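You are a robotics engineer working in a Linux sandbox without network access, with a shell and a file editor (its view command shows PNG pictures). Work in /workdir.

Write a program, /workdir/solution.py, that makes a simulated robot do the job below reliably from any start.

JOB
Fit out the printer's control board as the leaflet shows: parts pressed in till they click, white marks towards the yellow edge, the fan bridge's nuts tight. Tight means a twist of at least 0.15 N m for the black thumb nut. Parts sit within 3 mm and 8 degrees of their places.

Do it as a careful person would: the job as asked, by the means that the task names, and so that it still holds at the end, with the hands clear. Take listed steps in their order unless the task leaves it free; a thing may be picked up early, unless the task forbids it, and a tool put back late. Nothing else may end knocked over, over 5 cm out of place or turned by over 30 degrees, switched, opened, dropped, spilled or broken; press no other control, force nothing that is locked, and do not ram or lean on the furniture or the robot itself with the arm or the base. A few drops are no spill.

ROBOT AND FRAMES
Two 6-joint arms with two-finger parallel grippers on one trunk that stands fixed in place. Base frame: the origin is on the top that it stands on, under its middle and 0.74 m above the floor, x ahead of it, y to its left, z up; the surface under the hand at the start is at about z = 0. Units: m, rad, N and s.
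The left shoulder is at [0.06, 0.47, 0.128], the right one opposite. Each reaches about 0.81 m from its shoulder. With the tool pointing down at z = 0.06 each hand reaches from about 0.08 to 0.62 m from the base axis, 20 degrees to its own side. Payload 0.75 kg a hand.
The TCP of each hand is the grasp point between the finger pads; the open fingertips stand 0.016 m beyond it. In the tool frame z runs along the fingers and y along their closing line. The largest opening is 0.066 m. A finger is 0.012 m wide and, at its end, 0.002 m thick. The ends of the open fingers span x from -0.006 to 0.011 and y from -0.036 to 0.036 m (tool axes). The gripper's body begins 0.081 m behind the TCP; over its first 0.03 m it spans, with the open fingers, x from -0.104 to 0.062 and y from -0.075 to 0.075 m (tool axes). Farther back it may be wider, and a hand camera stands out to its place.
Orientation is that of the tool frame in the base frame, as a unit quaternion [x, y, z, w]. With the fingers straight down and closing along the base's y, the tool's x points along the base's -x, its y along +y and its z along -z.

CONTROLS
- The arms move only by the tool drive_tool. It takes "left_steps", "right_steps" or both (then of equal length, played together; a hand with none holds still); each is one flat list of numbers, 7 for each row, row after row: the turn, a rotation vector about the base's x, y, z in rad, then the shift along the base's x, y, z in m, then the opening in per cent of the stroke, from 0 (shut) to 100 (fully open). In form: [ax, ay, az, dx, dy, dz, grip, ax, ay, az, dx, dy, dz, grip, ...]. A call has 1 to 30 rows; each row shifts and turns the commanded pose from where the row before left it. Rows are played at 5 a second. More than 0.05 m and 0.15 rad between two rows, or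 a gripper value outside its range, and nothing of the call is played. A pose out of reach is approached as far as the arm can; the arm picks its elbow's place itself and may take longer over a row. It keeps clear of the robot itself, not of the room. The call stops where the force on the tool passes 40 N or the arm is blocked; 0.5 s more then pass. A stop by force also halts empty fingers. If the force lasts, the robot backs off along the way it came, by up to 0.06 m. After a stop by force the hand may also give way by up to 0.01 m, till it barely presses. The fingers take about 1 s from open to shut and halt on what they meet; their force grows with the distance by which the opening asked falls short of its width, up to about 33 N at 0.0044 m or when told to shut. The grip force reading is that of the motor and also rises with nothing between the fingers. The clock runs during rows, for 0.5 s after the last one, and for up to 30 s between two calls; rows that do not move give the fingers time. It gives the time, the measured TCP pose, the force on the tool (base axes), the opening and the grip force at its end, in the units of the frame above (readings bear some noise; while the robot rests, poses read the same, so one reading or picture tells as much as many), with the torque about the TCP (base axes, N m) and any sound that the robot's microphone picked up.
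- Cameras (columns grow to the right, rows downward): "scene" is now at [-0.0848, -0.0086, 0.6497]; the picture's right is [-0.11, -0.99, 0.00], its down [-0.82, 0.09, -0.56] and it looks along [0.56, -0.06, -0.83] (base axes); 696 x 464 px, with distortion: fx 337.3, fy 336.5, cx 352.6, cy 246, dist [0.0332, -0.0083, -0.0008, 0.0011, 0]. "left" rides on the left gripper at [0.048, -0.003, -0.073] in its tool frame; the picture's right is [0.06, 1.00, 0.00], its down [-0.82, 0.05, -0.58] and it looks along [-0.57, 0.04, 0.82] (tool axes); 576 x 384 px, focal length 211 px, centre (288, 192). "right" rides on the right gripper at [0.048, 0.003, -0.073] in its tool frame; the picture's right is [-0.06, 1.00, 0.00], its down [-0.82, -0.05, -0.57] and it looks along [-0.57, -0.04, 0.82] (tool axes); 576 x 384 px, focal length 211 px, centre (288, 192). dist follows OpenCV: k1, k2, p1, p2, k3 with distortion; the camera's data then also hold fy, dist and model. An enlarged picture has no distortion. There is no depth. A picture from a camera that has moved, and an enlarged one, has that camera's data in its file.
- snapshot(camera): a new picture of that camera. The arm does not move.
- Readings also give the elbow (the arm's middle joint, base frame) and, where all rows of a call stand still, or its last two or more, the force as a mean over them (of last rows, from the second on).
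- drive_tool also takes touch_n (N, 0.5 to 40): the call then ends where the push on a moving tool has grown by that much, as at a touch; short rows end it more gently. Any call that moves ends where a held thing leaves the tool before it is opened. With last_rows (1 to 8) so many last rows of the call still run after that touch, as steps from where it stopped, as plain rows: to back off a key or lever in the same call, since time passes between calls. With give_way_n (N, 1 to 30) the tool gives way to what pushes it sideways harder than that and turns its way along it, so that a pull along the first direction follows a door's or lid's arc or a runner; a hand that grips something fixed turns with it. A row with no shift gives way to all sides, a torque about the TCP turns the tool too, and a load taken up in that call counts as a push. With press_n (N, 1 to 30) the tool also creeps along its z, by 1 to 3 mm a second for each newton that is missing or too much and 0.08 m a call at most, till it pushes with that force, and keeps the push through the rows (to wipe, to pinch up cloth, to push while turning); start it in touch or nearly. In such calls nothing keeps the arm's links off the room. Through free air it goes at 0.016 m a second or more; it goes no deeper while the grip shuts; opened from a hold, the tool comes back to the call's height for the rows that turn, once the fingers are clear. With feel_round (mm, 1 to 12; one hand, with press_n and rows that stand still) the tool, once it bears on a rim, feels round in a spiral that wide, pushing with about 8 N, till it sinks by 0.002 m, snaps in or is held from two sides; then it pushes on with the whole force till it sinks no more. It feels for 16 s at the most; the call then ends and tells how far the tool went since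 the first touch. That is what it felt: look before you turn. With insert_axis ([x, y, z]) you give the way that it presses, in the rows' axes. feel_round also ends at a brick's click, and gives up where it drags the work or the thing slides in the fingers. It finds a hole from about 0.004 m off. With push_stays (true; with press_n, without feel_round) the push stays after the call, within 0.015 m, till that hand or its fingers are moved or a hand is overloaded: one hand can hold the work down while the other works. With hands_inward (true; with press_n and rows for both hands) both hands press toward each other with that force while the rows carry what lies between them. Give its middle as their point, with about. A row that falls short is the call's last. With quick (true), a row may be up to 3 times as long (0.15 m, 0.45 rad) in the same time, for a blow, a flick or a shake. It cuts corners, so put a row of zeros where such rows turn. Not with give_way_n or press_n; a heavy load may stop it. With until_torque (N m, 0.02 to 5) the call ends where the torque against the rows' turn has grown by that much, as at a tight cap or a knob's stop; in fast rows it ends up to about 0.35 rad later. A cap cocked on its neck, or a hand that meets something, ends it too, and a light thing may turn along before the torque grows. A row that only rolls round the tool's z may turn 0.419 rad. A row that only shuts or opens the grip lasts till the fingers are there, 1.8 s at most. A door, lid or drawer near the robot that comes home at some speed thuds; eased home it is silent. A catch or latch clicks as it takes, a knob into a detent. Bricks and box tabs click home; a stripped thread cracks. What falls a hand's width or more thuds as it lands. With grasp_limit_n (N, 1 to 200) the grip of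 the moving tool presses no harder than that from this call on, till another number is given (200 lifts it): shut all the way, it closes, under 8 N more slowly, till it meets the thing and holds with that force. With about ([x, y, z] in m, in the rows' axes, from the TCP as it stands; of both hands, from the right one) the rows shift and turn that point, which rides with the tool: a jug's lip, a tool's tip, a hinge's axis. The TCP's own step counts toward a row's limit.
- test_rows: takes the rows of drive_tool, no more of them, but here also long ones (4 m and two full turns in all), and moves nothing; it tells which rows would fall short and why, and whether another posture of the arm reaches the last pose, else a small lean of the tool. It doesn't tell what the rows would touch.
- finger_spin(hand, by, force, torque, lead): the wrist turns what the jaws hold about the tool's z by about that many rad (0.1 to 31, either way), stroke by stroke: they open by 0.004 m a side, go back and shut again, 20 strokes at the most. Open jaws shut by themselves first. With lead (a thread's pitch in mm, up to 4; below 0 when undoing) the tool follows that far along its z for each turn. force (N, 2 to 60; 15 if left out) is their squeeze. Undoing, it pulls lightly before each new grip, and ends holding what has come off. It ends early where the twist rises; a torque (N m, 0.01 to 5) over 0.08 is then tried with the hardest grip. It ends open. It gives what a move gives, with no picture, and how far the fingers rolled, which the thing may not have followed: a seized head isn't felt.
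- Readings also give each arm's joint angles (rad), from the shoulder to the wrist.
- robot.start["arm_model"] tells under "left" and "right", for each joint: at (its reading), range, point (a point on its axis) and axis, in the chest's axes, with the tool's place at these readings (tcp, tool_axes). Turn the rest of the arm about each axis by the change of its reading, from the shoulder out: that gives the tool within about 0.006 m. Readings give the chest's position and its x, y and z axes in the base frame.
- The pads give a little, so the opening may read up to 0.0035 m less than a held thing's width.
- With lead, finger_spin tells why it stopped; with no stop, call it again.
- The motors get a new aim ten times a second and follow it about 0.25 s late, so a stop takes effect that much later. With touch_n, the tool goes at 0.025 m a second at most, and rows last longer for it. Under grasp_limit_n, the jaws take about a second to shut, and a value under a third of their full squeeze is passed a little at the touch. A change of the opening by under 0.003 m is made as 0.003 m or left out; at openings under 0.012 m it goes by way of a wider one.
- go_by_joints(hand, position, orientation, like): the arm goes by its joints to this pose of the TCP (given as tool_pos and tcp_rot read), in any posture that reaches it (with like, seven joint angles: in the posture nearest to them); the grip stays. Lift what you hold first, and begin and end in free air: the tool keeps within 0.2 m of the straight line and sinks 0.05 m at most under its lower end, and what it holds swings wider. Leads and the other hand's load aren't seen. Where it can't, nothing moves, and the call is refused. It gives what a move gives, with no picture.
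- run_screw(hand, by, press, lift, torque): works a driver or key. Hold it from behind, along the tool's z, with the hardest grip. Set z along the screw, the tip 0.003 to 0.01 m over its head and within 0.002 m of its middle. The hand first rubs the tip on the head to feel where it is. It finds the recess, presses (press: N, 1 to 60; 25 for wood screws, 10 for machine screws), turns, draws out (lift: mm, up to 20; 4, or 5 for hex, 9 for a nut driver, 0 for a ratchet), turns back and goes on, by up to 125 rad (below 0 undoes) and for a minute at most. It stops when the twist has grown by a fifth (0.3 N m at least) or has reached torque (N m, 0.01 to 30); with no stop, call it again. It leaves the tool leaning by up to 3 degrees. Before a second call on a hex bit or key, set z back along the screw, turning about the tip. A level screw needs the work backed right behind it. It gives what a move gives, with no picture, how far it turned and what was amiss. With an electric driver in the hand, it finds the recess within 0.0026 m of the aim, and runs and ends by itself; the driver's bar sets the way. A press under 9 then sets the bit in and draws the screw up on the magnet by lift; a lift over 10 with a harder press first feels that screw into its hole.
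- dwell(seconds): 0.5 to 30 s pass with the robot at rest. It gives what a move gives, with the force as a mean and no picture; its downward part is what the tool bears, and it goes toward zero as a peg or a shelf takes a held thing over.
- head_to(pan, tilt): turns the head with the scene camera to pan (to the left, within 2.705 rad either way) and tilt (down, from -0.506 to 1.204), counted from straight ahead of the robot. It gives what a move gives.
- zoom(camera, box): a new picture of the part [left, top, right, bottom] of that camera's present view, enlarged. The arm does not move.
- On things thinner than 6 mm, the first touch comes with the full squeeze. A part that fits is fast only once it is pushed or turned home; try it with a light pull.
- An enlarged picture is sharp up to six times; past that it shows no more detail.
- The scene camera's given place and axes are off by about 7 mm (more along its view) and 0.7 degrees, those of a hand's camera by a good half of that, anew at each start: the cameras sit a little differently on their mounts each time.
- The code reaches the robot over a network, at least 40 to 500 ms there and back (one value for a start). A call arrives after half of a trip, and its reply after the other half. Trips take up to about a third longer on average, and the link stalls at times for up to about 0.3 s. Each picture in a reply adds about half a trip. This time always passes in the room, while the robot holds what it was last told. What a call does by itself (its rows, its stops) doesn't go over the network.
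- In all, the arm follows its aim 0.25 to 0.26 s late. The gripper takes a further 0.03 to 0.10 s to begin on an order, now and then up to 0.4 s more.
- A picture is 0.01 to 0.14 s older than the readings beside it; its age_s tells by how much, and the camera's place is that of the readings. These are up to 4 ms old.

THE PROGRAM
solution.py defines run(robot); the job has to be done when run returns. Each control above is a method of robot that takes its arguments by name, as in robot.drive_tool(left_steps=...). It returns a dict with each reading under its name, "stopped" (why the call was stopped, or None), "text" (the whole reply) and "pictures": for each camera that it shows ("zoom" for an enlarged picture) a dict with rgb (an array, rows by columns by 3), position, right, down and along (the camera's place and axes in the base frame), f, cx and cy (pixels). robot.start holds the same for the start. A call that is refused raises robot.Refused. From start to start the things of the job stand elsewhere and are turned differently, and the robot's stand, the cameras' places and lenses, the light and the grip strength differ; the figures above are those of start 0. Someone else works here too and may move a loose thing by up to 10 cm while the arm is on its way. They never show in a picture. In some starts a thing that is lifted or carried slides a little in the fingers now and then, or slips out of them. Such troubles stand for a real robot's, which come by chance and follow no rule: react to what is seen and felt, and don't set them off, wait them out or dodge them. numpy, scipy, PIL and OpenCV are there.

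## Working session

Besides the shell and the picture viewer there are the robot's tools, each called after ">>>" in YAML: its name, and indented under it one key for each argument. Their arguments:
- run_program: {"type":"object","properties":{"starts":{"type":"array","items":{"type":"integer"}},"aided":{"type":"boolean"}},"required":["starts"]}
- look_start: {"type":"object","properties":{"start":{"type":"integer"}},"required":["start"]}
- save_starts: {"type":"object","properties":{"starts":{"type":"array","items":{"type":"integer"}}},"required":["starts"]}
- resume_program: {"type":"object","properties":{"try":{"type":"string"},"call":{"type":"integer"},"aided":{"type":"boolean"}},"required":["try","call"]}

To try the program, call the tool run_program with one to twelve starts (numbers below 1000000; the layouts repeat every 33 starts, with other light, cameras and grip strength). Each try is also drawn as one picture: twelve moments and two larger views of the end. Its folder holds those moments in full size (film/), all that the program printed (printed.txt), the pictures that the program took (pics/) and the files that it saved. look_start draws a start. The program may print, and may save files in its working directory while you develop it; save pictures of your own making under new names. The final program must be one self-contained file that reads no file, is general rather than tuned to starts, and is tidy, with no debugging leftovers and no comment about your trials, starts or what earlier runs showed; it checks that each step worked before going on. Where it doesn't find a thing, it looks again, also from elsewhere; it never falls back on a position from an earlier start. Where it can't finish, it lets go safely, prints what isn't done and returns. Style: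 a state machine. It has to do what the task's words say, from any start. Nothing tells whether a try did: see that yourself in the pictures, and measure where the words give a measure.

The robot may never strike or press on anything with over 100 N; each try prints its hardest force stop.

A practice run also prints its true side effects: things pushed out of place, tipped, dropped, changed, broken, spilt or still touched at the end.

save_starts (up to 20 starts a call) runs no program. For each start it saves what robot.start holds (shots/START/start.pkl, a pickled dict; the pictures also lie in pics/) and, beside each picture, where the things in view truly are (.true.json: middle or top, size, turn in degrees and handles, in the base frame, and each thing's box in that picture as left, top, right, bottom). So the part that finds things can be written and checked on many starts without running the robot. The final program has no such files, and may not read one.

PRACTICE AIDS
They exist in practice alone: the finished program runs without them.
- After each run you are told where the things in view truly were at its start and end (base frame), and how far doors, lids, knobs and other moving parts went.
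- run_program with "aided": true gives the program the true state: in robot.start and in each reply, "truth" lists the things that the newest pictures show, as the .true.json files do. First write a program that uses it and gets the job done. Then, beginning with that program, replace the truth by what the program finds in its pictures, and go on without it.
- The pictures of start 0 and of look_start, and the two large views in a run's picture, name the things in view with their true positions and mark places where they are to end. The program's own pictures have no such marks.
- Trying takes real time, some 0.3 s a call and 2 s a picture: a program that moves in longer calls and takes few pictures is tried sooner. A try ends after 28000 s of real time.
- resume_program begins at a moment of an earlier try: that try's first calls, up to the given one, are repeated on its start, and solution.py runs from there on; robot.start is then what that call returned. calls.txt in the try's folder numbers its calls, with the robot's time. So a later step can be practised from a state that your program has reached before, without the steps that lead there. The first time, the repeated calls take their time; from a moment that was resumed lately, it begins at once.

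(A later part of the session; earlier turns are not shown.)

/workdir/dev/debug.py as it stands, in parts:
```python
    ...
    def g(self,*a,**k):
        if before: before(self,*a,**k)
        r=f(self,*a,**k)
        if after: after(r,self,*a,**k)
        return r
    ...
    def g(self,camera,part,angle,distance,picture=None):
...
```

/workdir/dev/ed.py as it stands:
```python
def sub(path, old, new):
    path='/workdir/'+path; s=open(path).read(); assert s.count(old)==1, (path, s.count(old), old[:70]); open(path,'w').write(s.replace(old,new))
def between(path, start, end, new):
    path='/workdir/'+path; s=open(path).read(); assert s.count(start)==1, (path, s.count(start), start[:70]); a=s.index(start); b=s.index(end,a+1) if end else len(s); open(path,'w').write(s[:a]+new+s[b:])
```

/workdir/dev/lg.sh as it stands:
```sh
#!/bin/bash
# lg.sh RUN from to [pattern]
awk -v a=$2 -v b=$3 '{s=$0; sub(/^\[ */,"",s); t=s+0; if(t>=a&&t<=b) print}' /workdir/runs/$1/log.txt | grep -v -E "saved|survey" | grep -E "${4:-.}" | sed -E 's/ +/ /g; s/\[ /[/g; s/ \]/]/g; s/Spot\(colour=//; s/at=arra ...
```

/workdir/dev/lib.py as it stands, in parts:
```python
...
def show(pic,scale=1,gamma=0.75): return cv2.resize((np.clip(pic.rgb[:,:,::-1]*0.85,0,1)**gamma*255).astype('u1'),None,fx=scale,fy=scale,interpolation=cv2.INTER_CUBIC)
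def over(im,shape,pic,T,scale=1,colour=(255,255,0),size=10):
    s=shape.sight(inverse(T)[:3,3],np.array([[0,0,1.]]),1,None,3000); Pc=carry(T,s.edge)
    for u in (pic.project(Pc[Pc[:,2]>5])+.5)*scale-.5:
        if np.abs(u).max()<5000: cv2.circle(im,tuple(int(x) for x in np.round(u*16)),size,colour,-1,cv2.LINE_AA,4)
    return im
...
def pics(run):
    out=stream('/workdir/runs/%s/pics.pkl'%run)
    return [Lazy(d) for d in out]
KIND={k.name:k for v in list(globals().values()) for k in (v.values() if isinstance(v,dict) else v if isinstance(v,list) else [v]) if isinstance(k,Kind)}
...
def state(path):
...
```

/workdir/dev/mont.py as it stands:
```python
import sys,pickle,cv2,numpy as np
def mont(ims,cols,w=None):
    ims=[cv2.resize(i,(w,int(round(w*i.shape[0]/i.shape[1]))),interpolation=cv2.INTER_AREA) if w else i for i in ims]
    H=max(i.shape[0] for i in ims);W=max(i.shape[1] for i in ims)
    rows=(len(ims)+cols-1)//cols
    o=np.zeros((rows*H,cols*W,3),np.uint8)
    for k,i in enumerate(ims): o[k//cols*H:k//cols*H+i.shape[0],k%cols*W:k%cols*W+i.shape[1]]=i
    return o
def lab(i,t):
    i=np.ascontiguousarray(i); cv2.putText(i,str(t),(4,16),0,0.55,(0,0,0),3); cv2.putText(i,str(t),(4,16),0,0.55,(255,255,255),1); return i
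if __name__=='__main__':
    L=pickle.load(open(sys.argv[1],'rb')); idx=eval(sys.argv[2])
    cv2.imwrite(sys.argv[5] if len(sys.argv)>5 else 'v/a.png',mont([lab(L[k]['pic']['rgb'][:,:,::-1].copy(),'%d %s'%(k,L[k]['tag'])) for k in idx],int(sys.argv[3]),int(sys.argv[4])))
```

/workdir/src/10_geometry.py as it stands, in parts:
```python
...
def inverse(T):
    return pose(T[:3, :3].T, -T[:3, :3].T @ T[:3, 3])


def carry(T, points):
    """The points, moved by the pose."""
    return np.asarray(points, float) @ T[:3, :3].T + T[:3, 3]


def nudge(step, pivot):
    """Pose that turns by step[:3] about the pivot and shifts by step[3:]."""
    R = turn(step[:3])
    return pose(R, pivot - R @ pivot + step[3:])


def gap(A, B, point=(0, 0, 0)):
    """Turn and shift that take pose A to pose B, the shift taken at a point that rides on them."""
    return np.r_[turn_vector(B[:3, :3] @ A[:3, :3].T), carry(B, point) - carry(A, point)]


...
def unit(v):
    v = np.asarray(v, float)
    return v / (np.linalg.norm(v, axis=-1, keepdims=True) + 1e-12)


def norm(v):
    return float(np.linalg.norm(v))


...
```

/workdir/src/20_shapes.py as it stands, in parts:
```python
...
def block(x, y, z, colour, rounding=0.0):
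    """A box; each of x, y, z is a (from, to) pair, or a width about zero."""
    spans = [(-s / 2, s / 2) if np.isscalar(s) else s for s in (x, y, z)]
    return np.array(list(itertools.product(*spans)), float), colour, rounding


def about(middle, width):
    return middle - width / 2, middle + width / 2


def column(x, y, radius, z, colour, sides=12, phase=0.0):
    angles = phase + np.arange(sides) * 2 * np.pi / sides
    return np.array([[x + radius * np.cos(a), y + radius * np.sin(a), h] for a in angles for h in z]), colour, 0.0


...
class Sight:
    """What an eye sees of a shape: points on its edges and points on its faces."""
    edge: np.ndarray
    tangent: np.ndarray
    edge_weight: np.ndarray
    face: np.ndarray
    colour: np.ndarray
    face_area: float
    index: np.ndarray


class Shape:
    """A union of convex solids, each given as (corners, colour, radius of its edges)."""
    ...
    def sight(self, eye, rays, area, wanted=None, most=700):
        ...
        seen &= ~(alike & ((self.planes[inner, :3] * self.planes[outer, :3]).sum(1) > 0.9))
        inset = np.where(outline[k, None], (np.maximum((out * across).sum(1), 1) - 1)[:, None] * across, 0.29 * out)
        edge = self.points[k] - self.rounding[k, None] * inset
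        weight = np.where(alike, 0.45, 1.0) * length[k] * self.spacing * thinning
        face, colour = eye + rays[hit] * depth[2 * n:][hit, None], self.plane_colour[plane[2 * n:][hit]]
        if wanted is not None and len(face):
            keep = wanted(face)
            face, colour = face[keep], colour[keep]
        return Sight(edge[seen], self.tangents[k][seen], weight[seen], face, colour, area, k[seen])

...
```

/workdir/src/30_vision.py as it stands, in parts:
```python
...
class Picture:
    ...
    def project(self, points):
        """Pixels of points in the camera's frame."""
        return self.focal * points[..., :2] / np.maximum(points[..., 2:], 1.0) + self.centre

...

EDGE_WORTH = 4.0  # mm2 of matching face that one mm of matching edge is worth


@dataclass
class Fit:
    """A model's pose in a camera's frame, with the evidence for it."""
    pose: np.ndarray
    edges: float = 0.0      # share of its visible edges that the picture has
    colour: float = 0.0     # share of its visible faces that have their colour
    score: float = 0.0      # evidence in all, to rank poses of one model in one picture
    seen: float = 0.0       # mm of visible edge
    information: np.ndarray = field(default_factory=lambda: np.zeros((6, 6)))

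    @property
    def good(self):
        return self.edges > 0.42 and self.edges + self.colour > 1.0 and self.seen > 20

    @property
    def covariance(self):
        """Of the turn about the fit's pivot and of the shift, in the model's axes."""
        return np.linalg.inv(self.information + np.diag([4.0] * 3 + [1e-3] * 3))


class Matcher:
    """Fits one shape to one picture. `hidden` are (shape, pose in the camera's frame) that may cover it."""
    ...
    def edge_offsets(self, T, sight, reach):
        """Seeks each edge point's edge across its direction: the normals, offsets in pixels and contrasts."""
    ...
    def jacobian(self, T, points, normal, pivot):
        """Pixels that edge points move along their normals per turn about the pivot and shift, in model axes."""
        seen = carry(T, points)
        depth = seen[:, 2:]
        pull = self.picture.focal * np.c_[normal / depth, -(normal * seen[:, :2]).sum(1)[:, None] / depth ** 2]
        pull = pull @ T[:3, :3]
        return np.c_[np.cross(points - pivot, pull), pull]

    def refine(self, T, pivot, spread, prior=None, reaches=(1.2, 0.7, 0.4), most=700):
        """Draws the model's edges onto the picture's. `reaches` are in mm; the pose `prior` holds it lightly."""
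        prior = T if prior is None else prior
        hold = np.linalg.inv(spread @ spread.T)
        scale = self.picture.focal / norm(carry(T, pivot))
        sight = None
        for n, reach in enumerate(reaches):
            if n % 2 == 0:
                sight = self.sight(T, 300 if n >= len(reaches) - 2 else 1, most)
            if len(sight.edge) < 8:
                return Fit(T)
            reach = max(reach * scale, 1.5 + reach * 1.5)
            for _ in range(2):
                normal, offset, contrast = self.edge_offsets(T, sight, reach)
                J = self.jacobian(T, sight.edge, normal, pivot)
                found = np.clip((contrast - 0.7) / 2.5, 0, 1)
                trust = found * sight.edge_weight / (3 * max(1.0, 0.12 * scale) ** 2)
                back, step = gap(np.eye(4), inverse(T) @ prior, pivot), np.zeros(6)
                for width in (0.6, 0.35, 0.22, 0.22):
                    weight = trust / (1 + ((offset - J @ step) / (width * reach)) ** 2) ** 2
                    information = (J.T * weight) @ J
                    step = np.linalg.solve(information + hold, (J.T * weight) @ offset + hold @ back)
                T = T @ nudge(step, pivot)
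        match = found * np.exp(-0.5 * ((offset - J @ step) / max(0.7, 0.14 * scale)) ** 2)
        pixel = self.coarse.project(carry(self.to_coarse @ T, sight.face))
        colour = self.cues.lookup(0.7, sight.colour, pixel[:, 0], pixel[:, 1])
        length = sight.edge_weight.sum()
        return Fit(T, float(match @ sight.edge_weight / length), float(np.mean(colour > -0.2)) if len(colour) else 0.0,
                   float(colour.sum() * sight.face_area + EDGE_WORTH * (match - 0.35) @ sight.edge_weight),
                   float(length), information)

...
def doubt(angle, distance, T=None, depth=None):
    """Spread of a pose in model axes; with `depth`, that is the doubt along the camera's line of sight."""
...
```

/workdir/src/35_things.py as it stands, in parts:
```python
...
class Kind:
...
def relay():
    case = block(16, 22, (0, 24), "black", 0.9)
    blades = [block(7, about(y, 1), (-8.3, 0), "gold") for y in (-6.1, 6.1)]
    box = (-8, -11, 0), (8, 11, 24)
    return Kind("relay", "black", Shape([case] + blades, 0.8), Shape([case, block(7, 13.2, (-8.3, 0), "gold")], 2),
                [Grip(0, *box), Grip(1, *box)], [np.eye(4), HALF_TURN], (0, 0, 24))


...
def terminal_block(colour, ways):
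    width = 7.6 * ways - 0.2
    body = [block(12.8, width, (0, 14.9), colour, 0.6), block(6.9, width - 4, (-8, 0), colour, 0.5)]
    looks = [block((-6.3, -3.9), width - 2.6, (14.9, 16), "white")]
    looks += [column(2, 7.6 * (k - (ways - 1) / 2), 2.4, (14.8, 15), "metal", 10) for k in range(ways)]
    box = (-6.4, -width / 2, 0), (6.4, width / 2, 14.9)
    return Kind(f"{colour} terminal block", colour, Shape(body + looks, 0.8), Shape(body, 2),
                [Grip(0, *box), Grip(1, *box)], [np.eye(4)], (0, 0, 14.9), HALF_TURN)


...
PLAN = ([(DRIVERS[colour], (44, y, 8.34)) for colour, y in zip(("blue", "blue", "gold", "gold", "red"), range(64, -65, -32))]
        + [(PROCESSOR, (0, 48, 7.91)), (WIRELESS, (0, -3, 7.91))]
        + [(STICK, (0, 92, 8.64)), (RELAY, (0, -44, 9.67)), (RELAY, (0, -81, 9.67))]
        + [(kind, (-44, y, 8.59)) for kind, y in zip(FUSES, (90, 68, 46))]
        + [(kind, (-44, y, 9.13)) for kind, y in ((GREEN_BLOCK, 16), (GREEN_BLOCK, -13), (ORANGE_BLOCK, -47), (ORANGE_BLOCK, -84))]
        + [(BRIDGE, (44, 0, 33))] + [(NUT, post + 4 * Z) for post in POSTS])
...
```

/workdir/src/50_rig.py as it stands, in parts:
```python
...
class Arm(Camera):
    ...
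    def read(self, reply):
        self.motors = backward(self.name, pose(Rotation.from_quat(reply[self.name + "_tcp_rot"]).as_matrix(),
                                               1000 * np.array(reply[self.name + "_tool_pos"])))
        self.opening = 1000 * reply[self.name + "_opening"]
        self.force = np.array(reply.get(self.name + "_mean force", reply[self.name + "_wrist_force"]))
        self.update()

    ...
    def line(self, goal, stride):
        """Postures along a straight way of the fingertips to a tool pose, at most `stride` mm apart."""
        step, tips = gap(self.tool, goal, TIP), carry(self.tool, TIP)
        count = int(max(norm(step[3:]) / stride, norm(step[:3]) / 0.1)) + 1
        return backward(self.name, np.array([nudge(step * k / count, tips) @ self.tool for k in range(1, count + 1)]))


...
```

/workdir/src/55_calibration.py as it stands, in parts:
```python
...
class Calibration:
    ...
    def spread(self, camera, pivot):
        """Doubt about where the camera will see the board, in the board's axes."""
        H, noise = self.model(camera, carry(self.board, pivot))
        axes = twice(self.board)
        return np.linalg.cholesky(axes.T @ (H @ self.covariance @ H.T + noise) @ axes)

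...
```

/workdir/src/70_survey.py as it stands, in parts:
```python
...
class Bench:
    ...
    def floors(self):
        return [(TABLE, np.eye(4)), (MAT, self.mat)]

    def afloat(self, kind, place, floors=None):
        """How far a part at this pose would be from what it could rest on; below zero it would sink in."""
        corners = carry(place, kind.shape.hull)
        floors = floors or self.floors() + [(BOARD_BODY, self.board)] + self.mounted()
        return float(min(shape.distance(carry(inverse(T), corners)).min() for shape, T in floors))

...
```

```bash
cd /workdir && dev/lg.sh 027_start1 100 360 "first grasp|next grasp|sight|push|sits|TROUBLE|snap|BAD|STATE (ins|press)" | sed 's/board off.*=>//'; echo; dev/lg.sh 027_start2 100 360 "first grasp|next grasp|sight|push|sits|TROUBLE|snap|BAD|STATE (ins|press)|green"| sed 's/board off.*=>//'
```

```text
[103 #60] first grasp left z [0. 1. 0.] y [1. 0. 0.] tip [0. 0.8 2.3] w 21.4 c 1.21 lean 6 slant 0
[109 #63] watch left gold driver BAD e 0.06 c 0.14 seen 304 sure 16 FLIP moved [-0.31 -0.31 179.69] [6.92 0.32 1.45]
[111 #64] TROUBLE the gold driver is not where it was
[121 #74] first grasp left z [0. 1. 0.] y [1. 0. 0.] tip [0. 0.8 2.3] w 21.4 c 1.21 lean 5 slant 0
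[138 #84] STATE inspect gold driver cpu 12
[138 #85] next grasp z [0. 0. -1.] y [0. 1. 0.] tip [-0.4 0. 8.4] w 12.9 c 0.09 | held z [0.03 1. 0.] y [1. -0.03 0.] tip [0.1 1.64 2.84] w 21.6 c 0.00
[162 #96] STATE inspect gold driver cpu 12
[162 #97] next grasp None | held z [-0.01 0. -1.] y [-0. 1. 0.] tip [-0.58 0.06 9.1] w 13.0 c 0.00
[162 #97] STATE insert gold driver cpu 12
[174 #101] sight e 0.85 seen 511  turn [-0.59 1.24 0.] end [-2.64 -1.81 3.76]
[178 #104] push 4 F [1.94 3.6 7.39] turn [0.47 -0.47 -0.08] end [0.03 -0.13 -2.11] open 11.8
[178 #105] sight e 0.86 seen 531  turn [0.66 -0.02 0.18] end [-0.2 0.01 -1.95]
[180 #106] push 10 F [2.39 4.03 12.14] turn [0.55 -0.03 0.29] end [-0.51 -0.15 -2.85] open 11.8
[181 #107] reply drive_tool None heard: snap
[181 #107] push 16 F [3.83 6.87 17.52] turn [0.55 -0.15 0.39] end [-0.66 -0.21 -6.16] open 11.8
[185 #111] sits [1.58 0.35 0.14] [-0.76 0.15 0.72]
[190 #115] first grasp right z [0. 1. 0.] y [1. 0. 0.] tip [0. 0.75 9.35] w 18.5 c 3.81 lean 2 slant 0
[206 #125] STATE inspect red fuse cpu 15
[206 #126] next grasp z [0. 0. -1.] y [0. -1. 0.] tip [0. 0. 6.3] w 4.5 c 0.03 | held z [0.05 1. -0.01] y [1. -0.05 0.03] tip [-0.35 2.78 9.27] w 19.0 c 0.00
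[230 #136] STATE inspect red fuse cpu 15
[230 #137] next grasp None | held z [0. -0. -1.] y [-0.02 -1. 0.] tip [-0.79 -0.11 6.36] w 5.0 c 0.00
[230 #137] STATE insert red fuse cpu 15
[250 #143] sight e 0.83 seen 449  turn [-0.22 -0.09 -0.4] end [-0.83 -0.34 7.71]
[254 #146] push 4 F [0.55 0.4 8.94] turn [-0.22 -0.09 -0.27] end [0.47 -0.07 -0.69] open 3.8
[254 #147] sight e 0.79 seen 406  turn [-0.04 -0.1 -0.35] end [0.46 0.2 -0.51]
[256 #148] reply drive_tool None heard: snap
[256 #148] push 10 F [2.01 -2.36 14.84] turn [0.19 0.48 -0.47] end [0.44 0.17 -4.88] open 3.8
[259 #152] sits [0.47 0.59 -1.34] [0.37 -0.14 2.07]
[284 #163] first grasp right z [0. 1. 0.] y [1. 0. 0.] tip [0. 1.95 6.15] w 18.5 c 0.11 lean 0 slant 0
[295 #170] STATE inspect blue fuse cpu 19
[295 #171] next grasp z [0. 0. -1.] y [0. 1. 0.] tip [-0. 0. 8.1] w 4.5 c 0.09 | held z [-0.03 1. -0.] y [1. 0.03 -0.01] tip [0.04 2.18 5.87] w 19.0 c 0.00
[319 #183] STATE inspect blue fuse cpu 19
[319 #184] next grasp None | held z [-0.02 -0.01 -1.] y [0.02 1. -0.01] tip [-1.45 0.18 7.32] w 5.0 c 0.00
[319 #184] STATE insert blue fuse cpu 19
[330 #188] sight e 0.87 seen 636  turn [0.34 0.5 -0.24] end [-0.47 1.85 3.68]
[338 #196] push 4 F [-0.64 -2.2 12.53] turn [0.01 0.03 0.24] end [-0.41 -0.33 -0.9] open 3.8
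[338 #197] sight e 0.89 seen 632  turn [-0.03 0.35 0.15] end [-0.33 -0.32 -0.94]
[340 #198] reply drive_tool None heard: snap
[340 #198] push 10 F [-0.12 -2.64 16.64] turn [0.2 0.12 0.16] end [-0.51 0.01 -4.84] open 3.8
[344 #202] sits [0.4 0.27 0.28] [-0.52 -0.28 2.01]

[108 #64] STATE inspect relay cpu 8
[108 #65] next grasp z [0. -0. -1.] y [1. 0. 0.] tip [0. 0. 15.5] w 16.0 c 0.00 | held z [-1. -0. 0.01] y [0. -1. 0.] tip [-1.23 0.02 9.25] w 22.0 c 0.00
[127 #76] STATE inspect relay cpu 8
[127 #77] next grasp None | held z [0.03 0.02 -1.] y [1. 0.01 0.03] tip [0.13 -0.27 13.43] w 16.4 c 0.00
[127 #77] STATE insert relay cpu 8
[142 #81] sight e 0.89 seen 530  turn [0.6 0.77 -0.13] end [-1.81 0.94 3.97]
[150 #88] push 4 F [3.44 5.33 6.09] turn [0.29 0.28 0.05] end [-0.59 -0.27 -2.89] open 14.8
[150 #89] sight e 0.88 seen 541  turn [0.91 0.2 -0.06] end [-0.44 -0.41 -3.23]
[151 #90] push 10 F [4.99 6.91 13.87] turn [1.24 0.21 -0.2] end [-0.56 -0.6 -5.33] open 14.8
[153 #91] push 16 F [5.63 8.18 18.8] turn [1.82 0.14 -0.33] end [-0.83 -0.42 -6.12] open 14.8
[154 #92] reply drive_tool None heard: snap
[154 #92] push 22 F [7.74 11.27 22.56] turn [1.9 0.23 -0.39] end [-0.89 -0.58 -9.92] open 14.8
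[158 #96] sits [2.75 -0.31 -0.17] [-0.46 -0.66 -1.7]
[160 #97] STATE begin_part green terminal block cpu 9
[160 #97] STATE find green terminal block cpu 9
[160 #97] examine 'green', ([86.76, -163.52, 10.]), area=385.0)
[163 #100] locate green terminal block e 0.80 c 0.98 seen 96 score 551 [88.16 -163.7 6.92] tilt 90
[163 #100] STATE pick green terminal block cpu 9
[163 #100] first grasp right z [-1. 0. -0.] y [0. 1. 0.] tip [-2.1 0. 1.05] w 15.0 c 0.09 lean 1 slant 0
[169 #103] watch right green terminal block OK e 0.60 c 0.96 seen 129 sure 69 moved [-0.05 -3.37 0.26] [0.71 -0.18 0.08]
[175 #107] STATE inspect green terminal block cpu 10
[175 #108] watch right green terminal block OK e 0.67 c 0.91 seen 140 sure 200 moved [0.23 3.87 1.2] [-0.37 -0.18 0.27]
[175 #108] next grasp z [0. 0. -1.] y [0. 1. 0.] tip [-0. 0. 10.7] w 15.0 c 0.09 | held z [-1. 0.02 -0.07] y [0.02 1. -0.] tip [-1.19 0.2 0.66] w 15.2 c 0.00
[175 #108] STATE hand_over green terminal block cpu 10
[186 #112] watch left green terminal block OK e 0.62 c 0.66 seen 157 sure 200 moved [0.22 2.31 -0.22] [0.04 1.13 -2.17]
[195 #118] STATE inspect green terminal block cpu 10
[195 #119] watch left green terminal block OK e 0.69 c 0.60 seen 151 sure 200 moved [-0.49 -0.11 -0.46] [0.24 -0.02 0.09]
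[195 #119] next grasp None | held z [-0. 0.01 -1.] y [-0.01 1. 0.01] tip [-0.12 -0.04 10.8] w 15.2 c 0.00
[195 #119] STATE insert green terminal block cpu 10
[207 #123] watch left green terminal block BAD e 0.56 c 0.25 seen 157 sure 200 moved [0.19 -0.11 0.08] [-0.14 -0.07 0.25]
[207 #124] watch left green terminal block BAD e 0.61 c 0.33 seen 159 sure 200 moved [-0.36 -0.43 -0.09] [-0.59 -0.23 1.24]
[207 #125] locate green terminal block e 0.29 c 0.84 seen 66 score 108 [276.99 13.75 80.25] tilt 98
[207 #125] TROUBLE the green terminal block is not to be made out in the hand
[207 #125] STATE recover green terminal block cpu 11
[211 #128] STATE inspect green terminal block cpu 11
[211 #129] watch left green terminal block OK e 0.65 c 0.37 seen 150 sure 222 moved [0.38 0.26 0.68] [-0.25 0.06 0.16]
[211 #129] next grasp None | held z [0. 0. -1.] y [0. 1. 0.] tip [0.1 -0.06 10.65] w 15.2 c 0.00
[211 #129] STATE insert green terminal block cpu 11
[214 #132] watch left green terminal block BAD e 0.57 c 0.21 seen 162 sure 222 moved [-0.19 -0.39 -0.02] [0. -0.1 0.3]
[214 #133] watch left green terminal block BAD e 0.64 c 0.26 seen 156 sure 222 moved [-0.49 -0.28 -0.59] [-0.53 -0.19 1.28]
[214 #134] locate green terminal block e 0.31 c 0.84 seen 67 score 88 [278.01 18.9 81.] tilt 151
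[214 #134] TROUBLE the green terminal block is not to be made out in the hand
[214 #134] STATE recover green terminal block cpu 12
[219 #137] STATE inspect green terminal block cpu 12
[219 #138] watch left green terminal block OK e 0.68 c 0.35 seen 146 sure 217 moved [0.09 -0.07 0.08] [-0.03 0.03 0.08]
[219 #138] next grasp None | held z [0. 0. -1.] y [0.01 1. 0.] tip [0.13 -0.08 10.57] w 15.2 c 0.00
[219 #138] STATE insert green terminal block cpu 12
[222 #141] watch left green terminal block BAD e 0.57 c 0.21 seen 159 sure 217 moved [-0.05 -0.32 -0.38] [0.03 -0.14 0.27]
[222 #142] watch left green terminal block OK e 0.65 c 0.38 seen 156 sure 217 moved [-0.56 -0.17 -0.62] [-0.47 -0.22 1.14]
[222 #142] sight e 0.90 seen 750  turn [-0.66 0.02 -0.45] end [-0.65 0.73 8.55]
[230 #149] push 4 F [0.69 -1.15 1.93] turn [0.26 0.03 -0.43] end [-0.16 -0. -5.95] open 14.0
[230 #150] watch left green terminal block BAD e 0.58 c 0.31 seen 147 sure 217 moved [-0.03 0. 0.15] [0.01 -0.11 0.03]
[230 #151] watch left green terminal block OK e 0.72 c 0.36 seen 158 sure 217 moved [1.11 -2.15 0.71] [-0.54 0.19 1.31]
[230 #151] sight e 0.90 seen 714  turn [1.39 -2.08 0.17] end [-0.32 0.59 -4.59]
[232 #152] reply drive_tool None heard: snap
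[232 #152] push 10 F [1.65 -3.84 15.44] turn [1.4 -2.43 0.29] end [0.37 0.49 -7.72] open 14.0
[232 #152] STATE release green terminal block cpu 12
[236 #155] STATE check green terminal block cpu 12
[236 #156] watch left green terminal block OK e 0.72 c 0.49 seen 158 sure 217 moved [-0.35 2.55 0.12] [-0.16 0.02 0.75]
[236 #156] sits [0.91 0.14 0.59] [-0.32 0.17 1.06]
[241 #160] first grasp left z [-1. 0. -0.] y [0. 1. 0.] tip [-0.5 0. 12.] w 22.0 c 0.00 lean 4 slant 0
[254 #167] STATE inspect relay cpu 14
[254 #168] next grasp z [0. -0. -1.] y [-1. 0. 0.] tip [0. 0. 12.] w 16.0 c 0.00 | held z [-1. -0.05 -0.01] y [-0.05 1. -0.01] tip [-0.86 0.14 12.03] w 22.0 c 0.00
[279 #180] STATE inspect relay cpu 14
[279 #181] next grasp None | held z [-0. 0.02 -1.] y [-1. 0. 0.] tip [-0.22 1.64 11.12] w 16.0 c 0.00
[279 #181] STATE insert relay cpu 14
[290 #185] sight e 0.69 seen 770  turn [0.47 0.05 -0.18] end [-0.08 0.08 7.13]
[295 #189] push 4 F [0.69 0.54 1.73] turn [-0.17 0.03 -0.15] end [-1.34 0.49 -3.38] open 14.8
[295 #190] sight e 0.70 seen 751  turn [-0.17 0.06 0.37] end [-1.3 0.82 -3.67]
[297 #191] push 10 F [2.75 2.77 10.66] turn [-0.09 -0.02 0.71] end [-0.05 0.97 -6.08] open 14.8
[298 #192] push 16 F [2.2 1.36 16.93] turn [-0.09 -0.02 0.56] end [-0.07 1.05 -8.48] open 14.8
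[300 #193] reply drive_tool None heard: snap
[300 #193] push 22 F [4.9 4.87 25.21] turn [-0.09 -0.01 0.73] end [-0.27 1.12 -12.07] open 14.8
[304 #197] sits [-0.31 0.07 0.37] [0.12 1.31 -4.71]
```

```bash
cd /workdir && cat > /tmp/t1.py <<'EOF'
exec(open('/workdir/dev/lib.py').read())
L=pics('027_start2'); ims=[]; done=set()
for d in L:
    if d['n'] in (65,77,81,96,108,112,123,156,168,181,185,197) and d['kind']!='board' and d['n'] not in done:
        done.add(d['n']); im=show(d['P'],gamma=0.6); over(im,KIND[d['kind']].shape,d['P'],d['T'],size=8)
        ims.append(lab(im,'#%d'%d['n']))
cv2.imwrite('v/a.png',mont(ims,3,576))
EOF
python3 /tmp/t1.py
```

```text
(no output)
```

View /workdir/v/a.png

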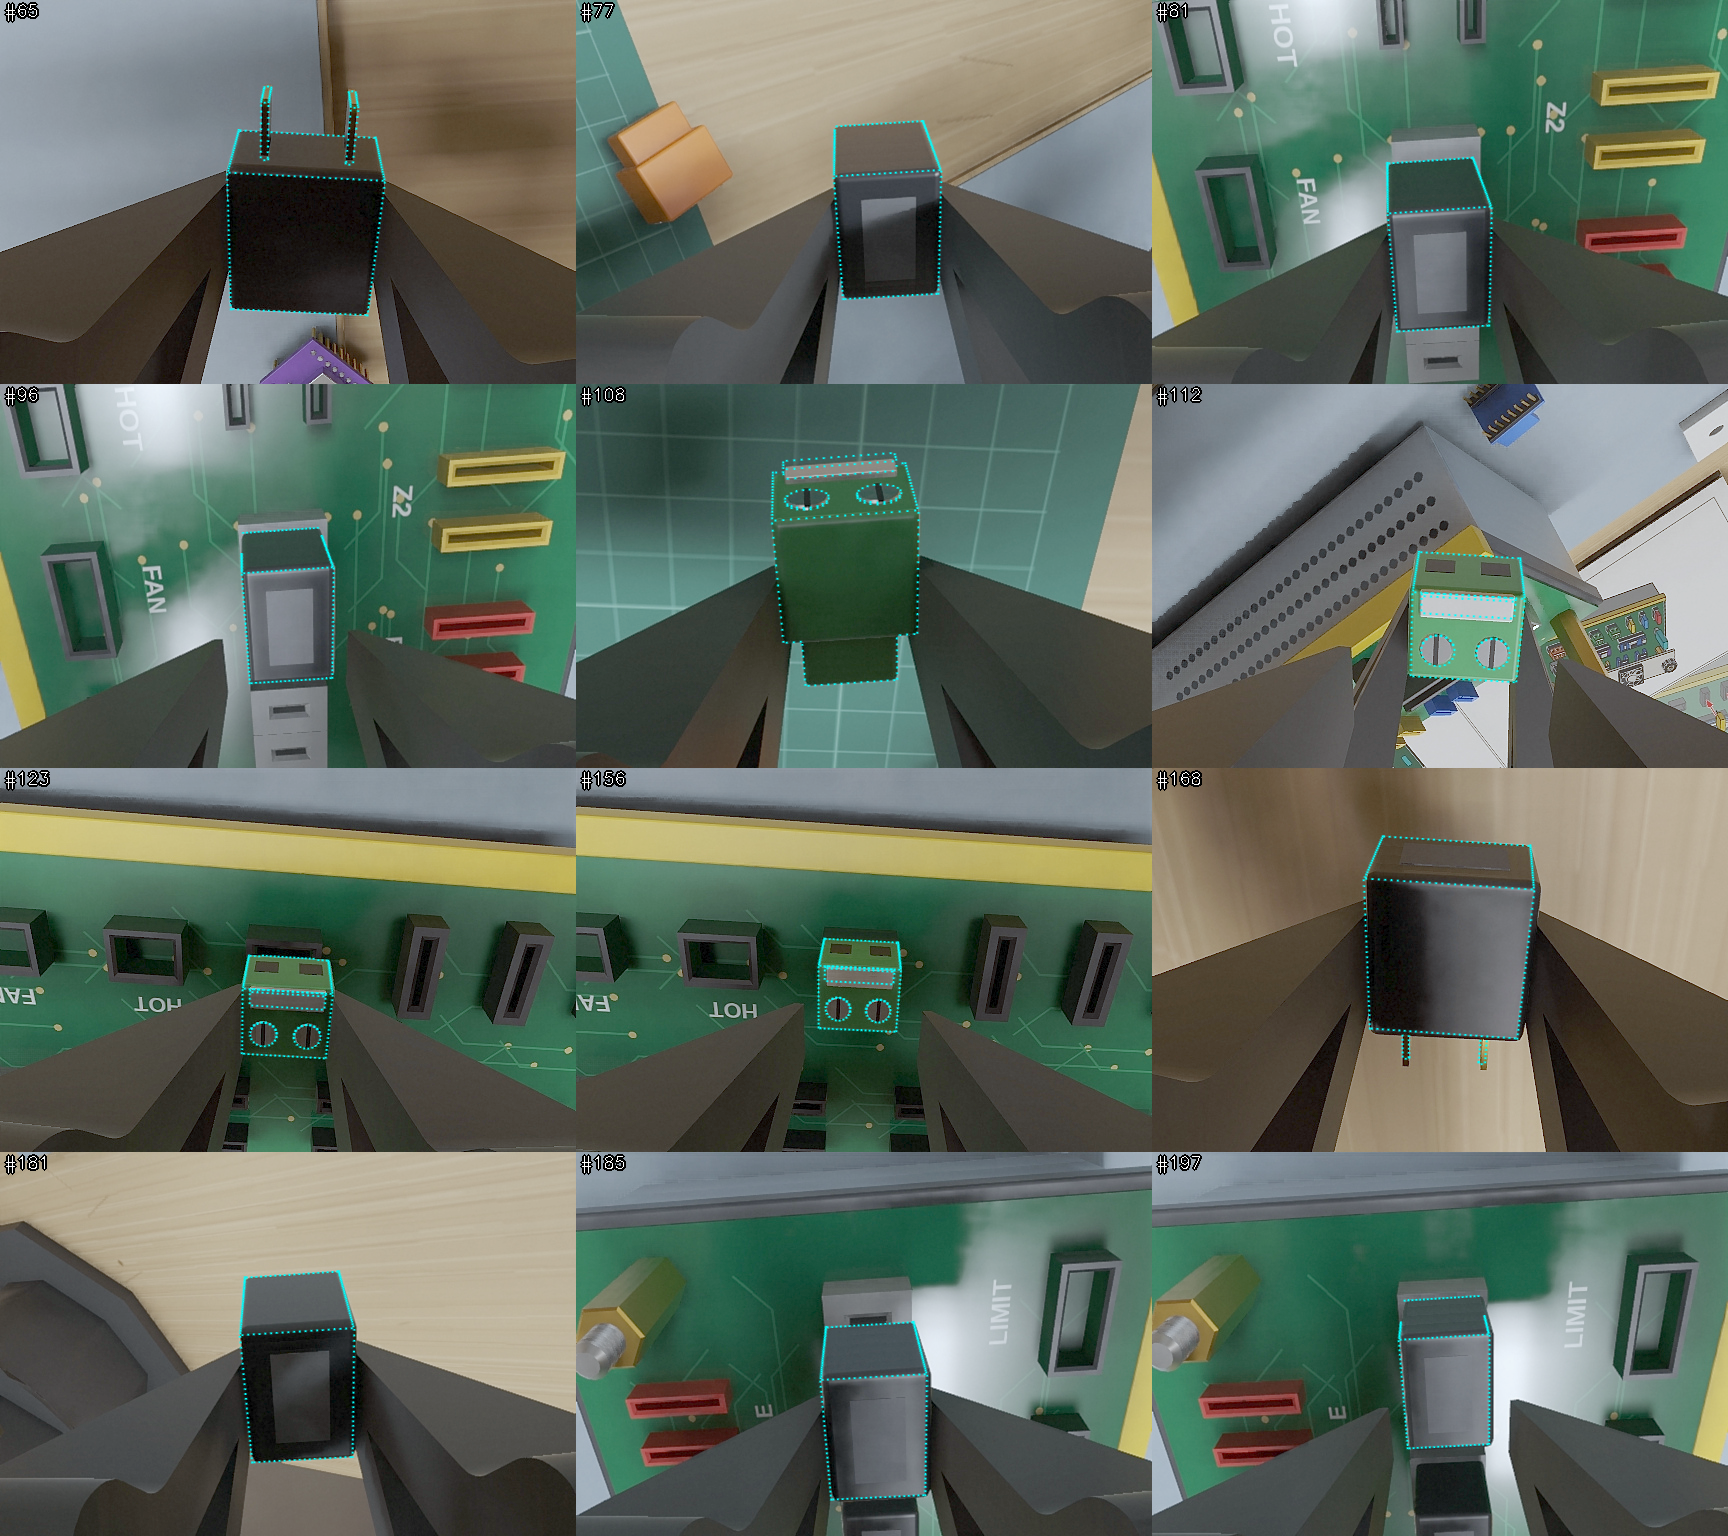

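```bash
cd /workdir && cat >> dev/lib.py <<'EOF'
def rect(d,origin,u,v,half=13,s=14,gamma=0.6,T=None):
    P=d['P']; g=np.arange(-half*s,half*s)/s; pts=np.array(origin)+g[None,:,None]*np.array(u)+g[:,None,None]*np.array(v)
    px=P.project(carry(d['T'] if T is None else T,pts)).astype('f'); im=cv2.remap(show(P,gamma=gamma),px,None,cv2.INTER_CUBIC)
    for k in range(-half,half+1):
        c=(0,0,255) if k%5==0 else (255,255,0); L=10 if k%5==0 else 5; x=(k+half)*s
        cv2.line(im,(x,half*s-L),(x,half*s+L),c); cv2.line(im,(half*s-L,x),(half*s+L,x),c)
    return lab(im,'#%d'%d['n'])
EOF
cat > /tmp/t1.py <<'EOF'
exec(open('/workdir/dev/lib.py').read())
L={d['n']:d for d in pics('027_start2')[::-1] if d['kind']!='board'}; L3={d['n']:d for d in pics('027_start3')[::-1] if d.get('kind')!='board'}
ims=[rect(L[n],(0,0,24),X,Y) for n in (77,181,96)]+[rect(L[n],(-6.4,0,7),Y,Z) for n in (112,119)]+[rect(L3[n],(-6.4,0,7),Y,Z) for n in (174,177,183,188,196)]+[rect(L3[n],(0,0,14.9),X,Y) for n in (188,196)]
cv2.imwrite('v/a.png',mont(ims,4,364))
EOF
python3 /tmp/t1.py
```

```text
(no output)
```

View /workdir/v/a.png

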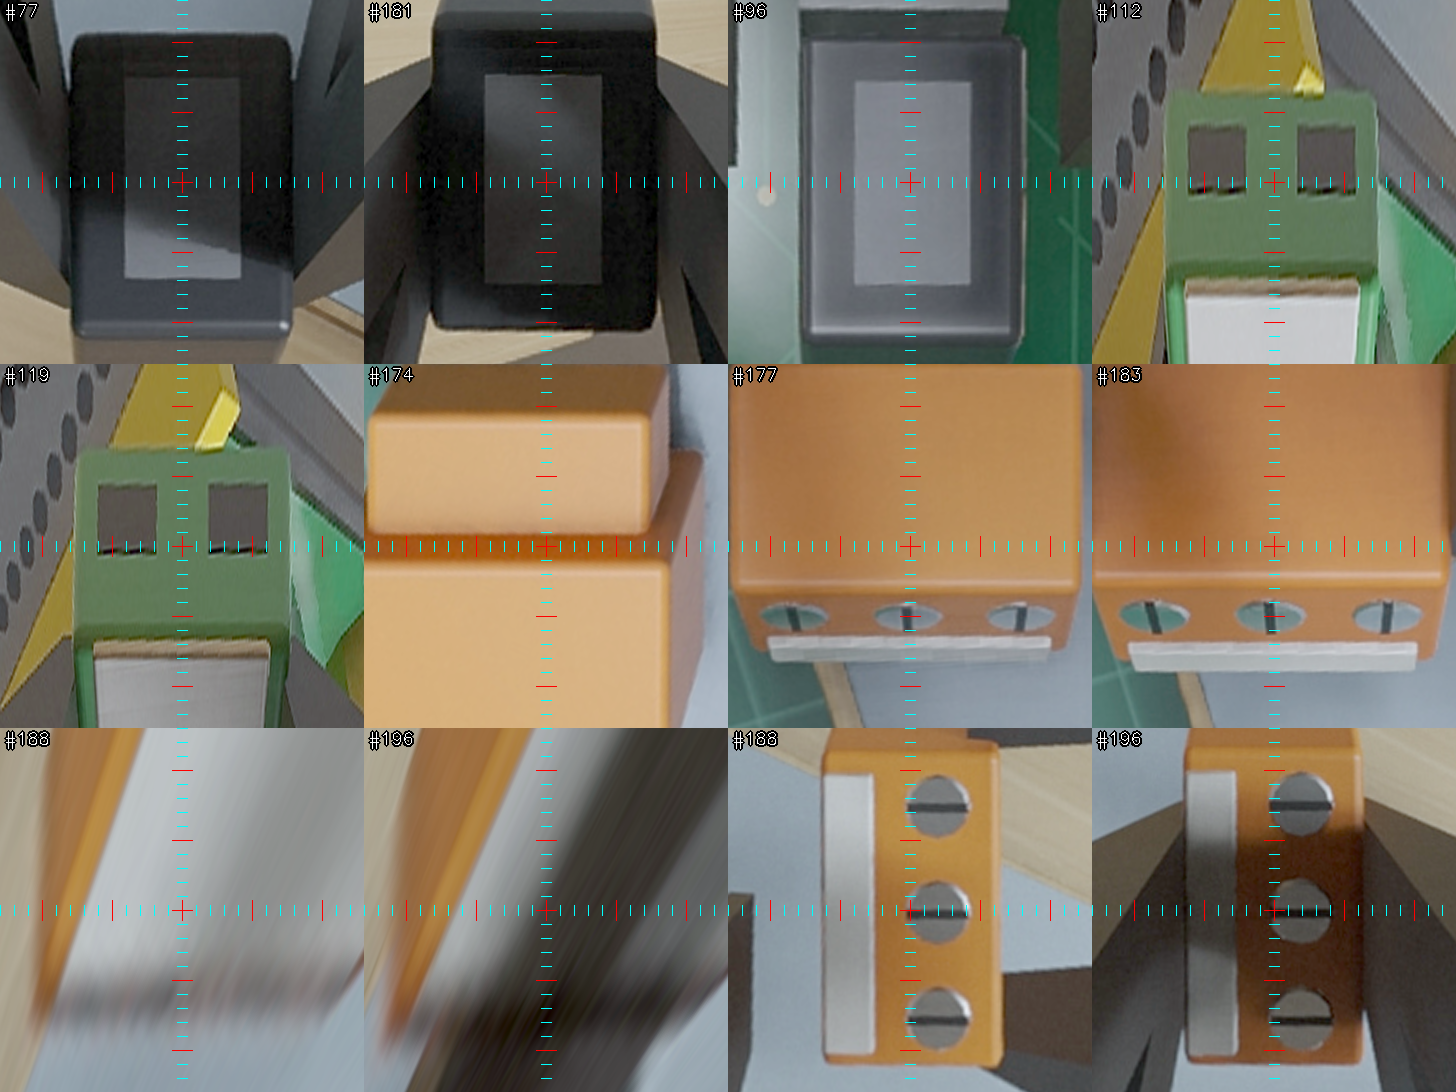

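```bash
cd /workdir && cat > /tmp/e.py <<'EOF'
exec(open('/workdir/dev/ed.py').read())
sub('src/35_things.py','''    looks = [block((-6.3, -3.9), width - 2.6, (14.9, 16), "white")]
    looks += [column(2, 7.6 * (k - (ways - 1) / 2), 2.4, (14.8, 15), "metal", 10) for k in range(ways)]
''','''    looks = [block((-6.3, -2.7), width - 2.6, (14.9, 15.9), "white")]
    for y in 7.6 * (np.arange(ways) - (ways - 1) / 2):
        looks += [column(2, y, 2.3, (14.8, 15.1), "metal", 10), block((-6.6, -6), about(y, 4.2), (3, 7.4), "black")]
''')
sub('src/35_things.py','''    box = (-8, -11, 0), (8, 11, 24)
    return Kind("relay", "black", Shape([case] + blades, 0.8),''','''    label, box = block(8, 14, (23.9, 24.1), "metal"), ((-8, -11, 0), (8, 11, 24))
    return Kind("relay", "black", Shape([case, label] + blades, 0.8),''')
sub('src/20_shapes.py','''    face_area: float
    index: np.ndarray
''','''    face_area: float
    outward: np.ndarray  # where an edge point goes if the solid looks thicker than it is
''')
sub('src/20_shapes.py','''face, colour, area, k[seen])''','''face, colour, area, (across * outline[k, None])[seen])''')
sub('src/30_vision.py','''    information: np.ndarray = field(default_factory=lambda: np.zeros((6, 6)))

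    @property
    def good(self):
        return self.edges > 0.42 and self.edges + self.colour > 1.0 and self.seen > 20
''','''    information: np.ndarray = field(default_factory=lambda: np.zeros((6, 6)))
    pull: np.ndarray = field(default_factory=lambda: np.zeros(6))  # of the picture on the pose, against the prior

    @property
    def good(self):
        return self.seen > 20 and (self.edges > 0.55 or self.edges > 0.4 and self.edges + self.colour > 0.9)
''')
between('src/30_vision.py','''        prior = T if prior is None else prior
''','''        match = found * np.exp''','''        prior = T if prior is None else prior
        hold = np.diag([0.0] * 6 + [EDGE_BIAS ** -2])
        hold[:6, :6] = np.linalg.inv(spread @ spread.T)
        scale = self.picture.focal / norm(carry(T, pivot))
        sight = None
        for n, reach in enumerate(reaches):
            if n % 2 == 0:
                sight = self.sight(T, 300 if n >= len(reaches) - 2 else 1, most)
            if len(sight.edge) < 8:
                return Fit(T)
            reach = max(reach * scale, 1.5 + reach * 1.5)
            for _ in range(2):
                normal, offset, contrast = self.edge_offsets(T, sight, reach)
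                J = self.jacobian(T, sight.edge, normal, pivot)
                J = np.c_[J, (J[:, 3:] * sight.outward).sum(1)]
                found = np.clip((contrast - 0.7) / 2.5, 0, 1)
                trust = found * sight.edge_weight / (3 * max(1.0, 0.12 * scale) ** 2)
                back, step = np.r_[gap(np.eye(4), inverse(T) @ prior, pivot), 0], np.zeros(7)
                for width in (0.6, 0.35, 0.22, 0.22):
                    weight = trust / (1 + ((offset - J @ step) / (width * reach)) ** 2) ** 2
                    information = (J.T * weight) @ J
                    step = np.linalg.solve(information + hold, (J.T * weight) @ offset + hold @ back)
                T = T @ nudge(step[:6], pivot)
        information = information[:6, :6] - np.outer(information[6, :6], information[6, :6]) / (information + hold)[6, 6]
''')
sub('src/30_vision.py','float(length), information)','float(length), information, (hold @ (step - back))[:6])')
sub('src/30_vision.py','''EDGE_WORTH = 4.0  # mm2 of matching face that one mm of matching edge is worth
''','''EDGE_WORTH = 4.0  # mm2 of matching face that one mm of matching edge is worth
EDGE_BIAS = 0.12  # mm by which blur and glare may shift an outline
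''')
EOF
python3 /tmp/e.py
cat > /tmp/t1.py <<'EOF'
exec(open('/workdir/dev/lib.py').read())
# refit all watched pictures, and print the depth change, the depth's sd and how far loose parts float
for run in ('027_start1','027_start2','027_start3','027_start4'):
    job=state(run+'/state_0.pkl'); b=job.bench; L=pics(run)
    for k,d in enumerate(L):
        if d['tag'] not in ('watch','locate'): continue
        kind=KIND[d['kind']]; P=d['P']; T=d['T']; mid=kind.shape.middle
        m=Matcher(P,kind.shape,carry(T,mid),[(Shape(s,50),p) for s,p in d['hidden']])
        f=m.refine(T,mid,doubt(0.1,5)); f=m.refine(f.pose,mid,doubt(0.1,5))
        ray=unit(mid-inverse(T)[:3,3]); g=gap(np.eye(4),inverse(T)@f.pose,mid)
        W=P.camera@f.pose; af=b.afloat(kind,W,b.floors()); s=''
        if k+1<len(L) and L[k+1]['n']==d['n'] and L[k+1]['kind']=='board':
            seats=[p for q,p in PLAN if q is kind]; S=inverse(L[k+1]['T'])@f.pose; e=min((S[:3,3]-np.array(p) for p in seats),key=norm); s='seat %s'%e
        if d['tag']=='locate' and f.edges<0.5: continue
        if af<12 or s: print(run[-1],d['n'],d['tag'][:3],kind.name[:14].ljust(14),'e %.2f c %.2f seen %3.0f'%(f.edges,f.colour,f.seen),'ddepth %5.1f sd %.1f'%(g[3:]@ray,np.sqrt(ray@f.covariance[3:,3:]@ray)),'afloat %5.1f'%af if af<12 else s)
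EOF
python3 /tmp/t1.py
```

```text
1 56 loc yellow fuse    e 0.83 c 0.98 seen 107 ddepth   0.1 sd 1.4 afloat   4.1
1 60 loc gold driver    e 0.86 c 0.82 seen 367 ddepth   0.5 sd 0.4 afloat   1.1
1 71 loc gold driver    e 0.77 c 0.30 seen 389 ddepth  -0.6 sd 0.4 afloat   1.7
1 71 loc yellow fuse    e 0.63 c 0.65 seen  37 ddepth  -1.1 sd 2.7 afloat  -2.7
1 74 loc yellow fuse    e 0.53 c 0.85 seen  87 ddepth  -0.5 sd 7.9 afloat  -2.4
1 77 wat gold driver    e 0.89 c 0.87 seen 329 ddepth  -0.2 sd 0.3 afloat   1.3
1 101 wat gold driver    e 0.69 c 0.92 seen 172 ddepth   0.1 sd 0.7 seat [-2.43 -1.73  9.72]
1 105 wat gold driver    e 0.65 c 0.89 seen 167 ddepth   0.2 sd 0.7 seat [-0.14 -0.05  3.9 ]Traceback (most recent call last):
  File "/tmp/t1.py", line 8, in <module>
    m=Matcher(P,kind.shape,carry(T,mid),[(Shape(s,50),p) for s,p in d['hidden']])
                                          ~~~~~^^^^^^
  File "/workdir/src/20_shapes.py", line 62, in __init__
    self.ends, self.sides = samples[:, :2].astype(int), samples[:, 2:4].astype(int)
                            ~~~~~~~^^^^^^^
IndexError: too many indices for array: array is 1-dimensional, but 2 were indexed
```

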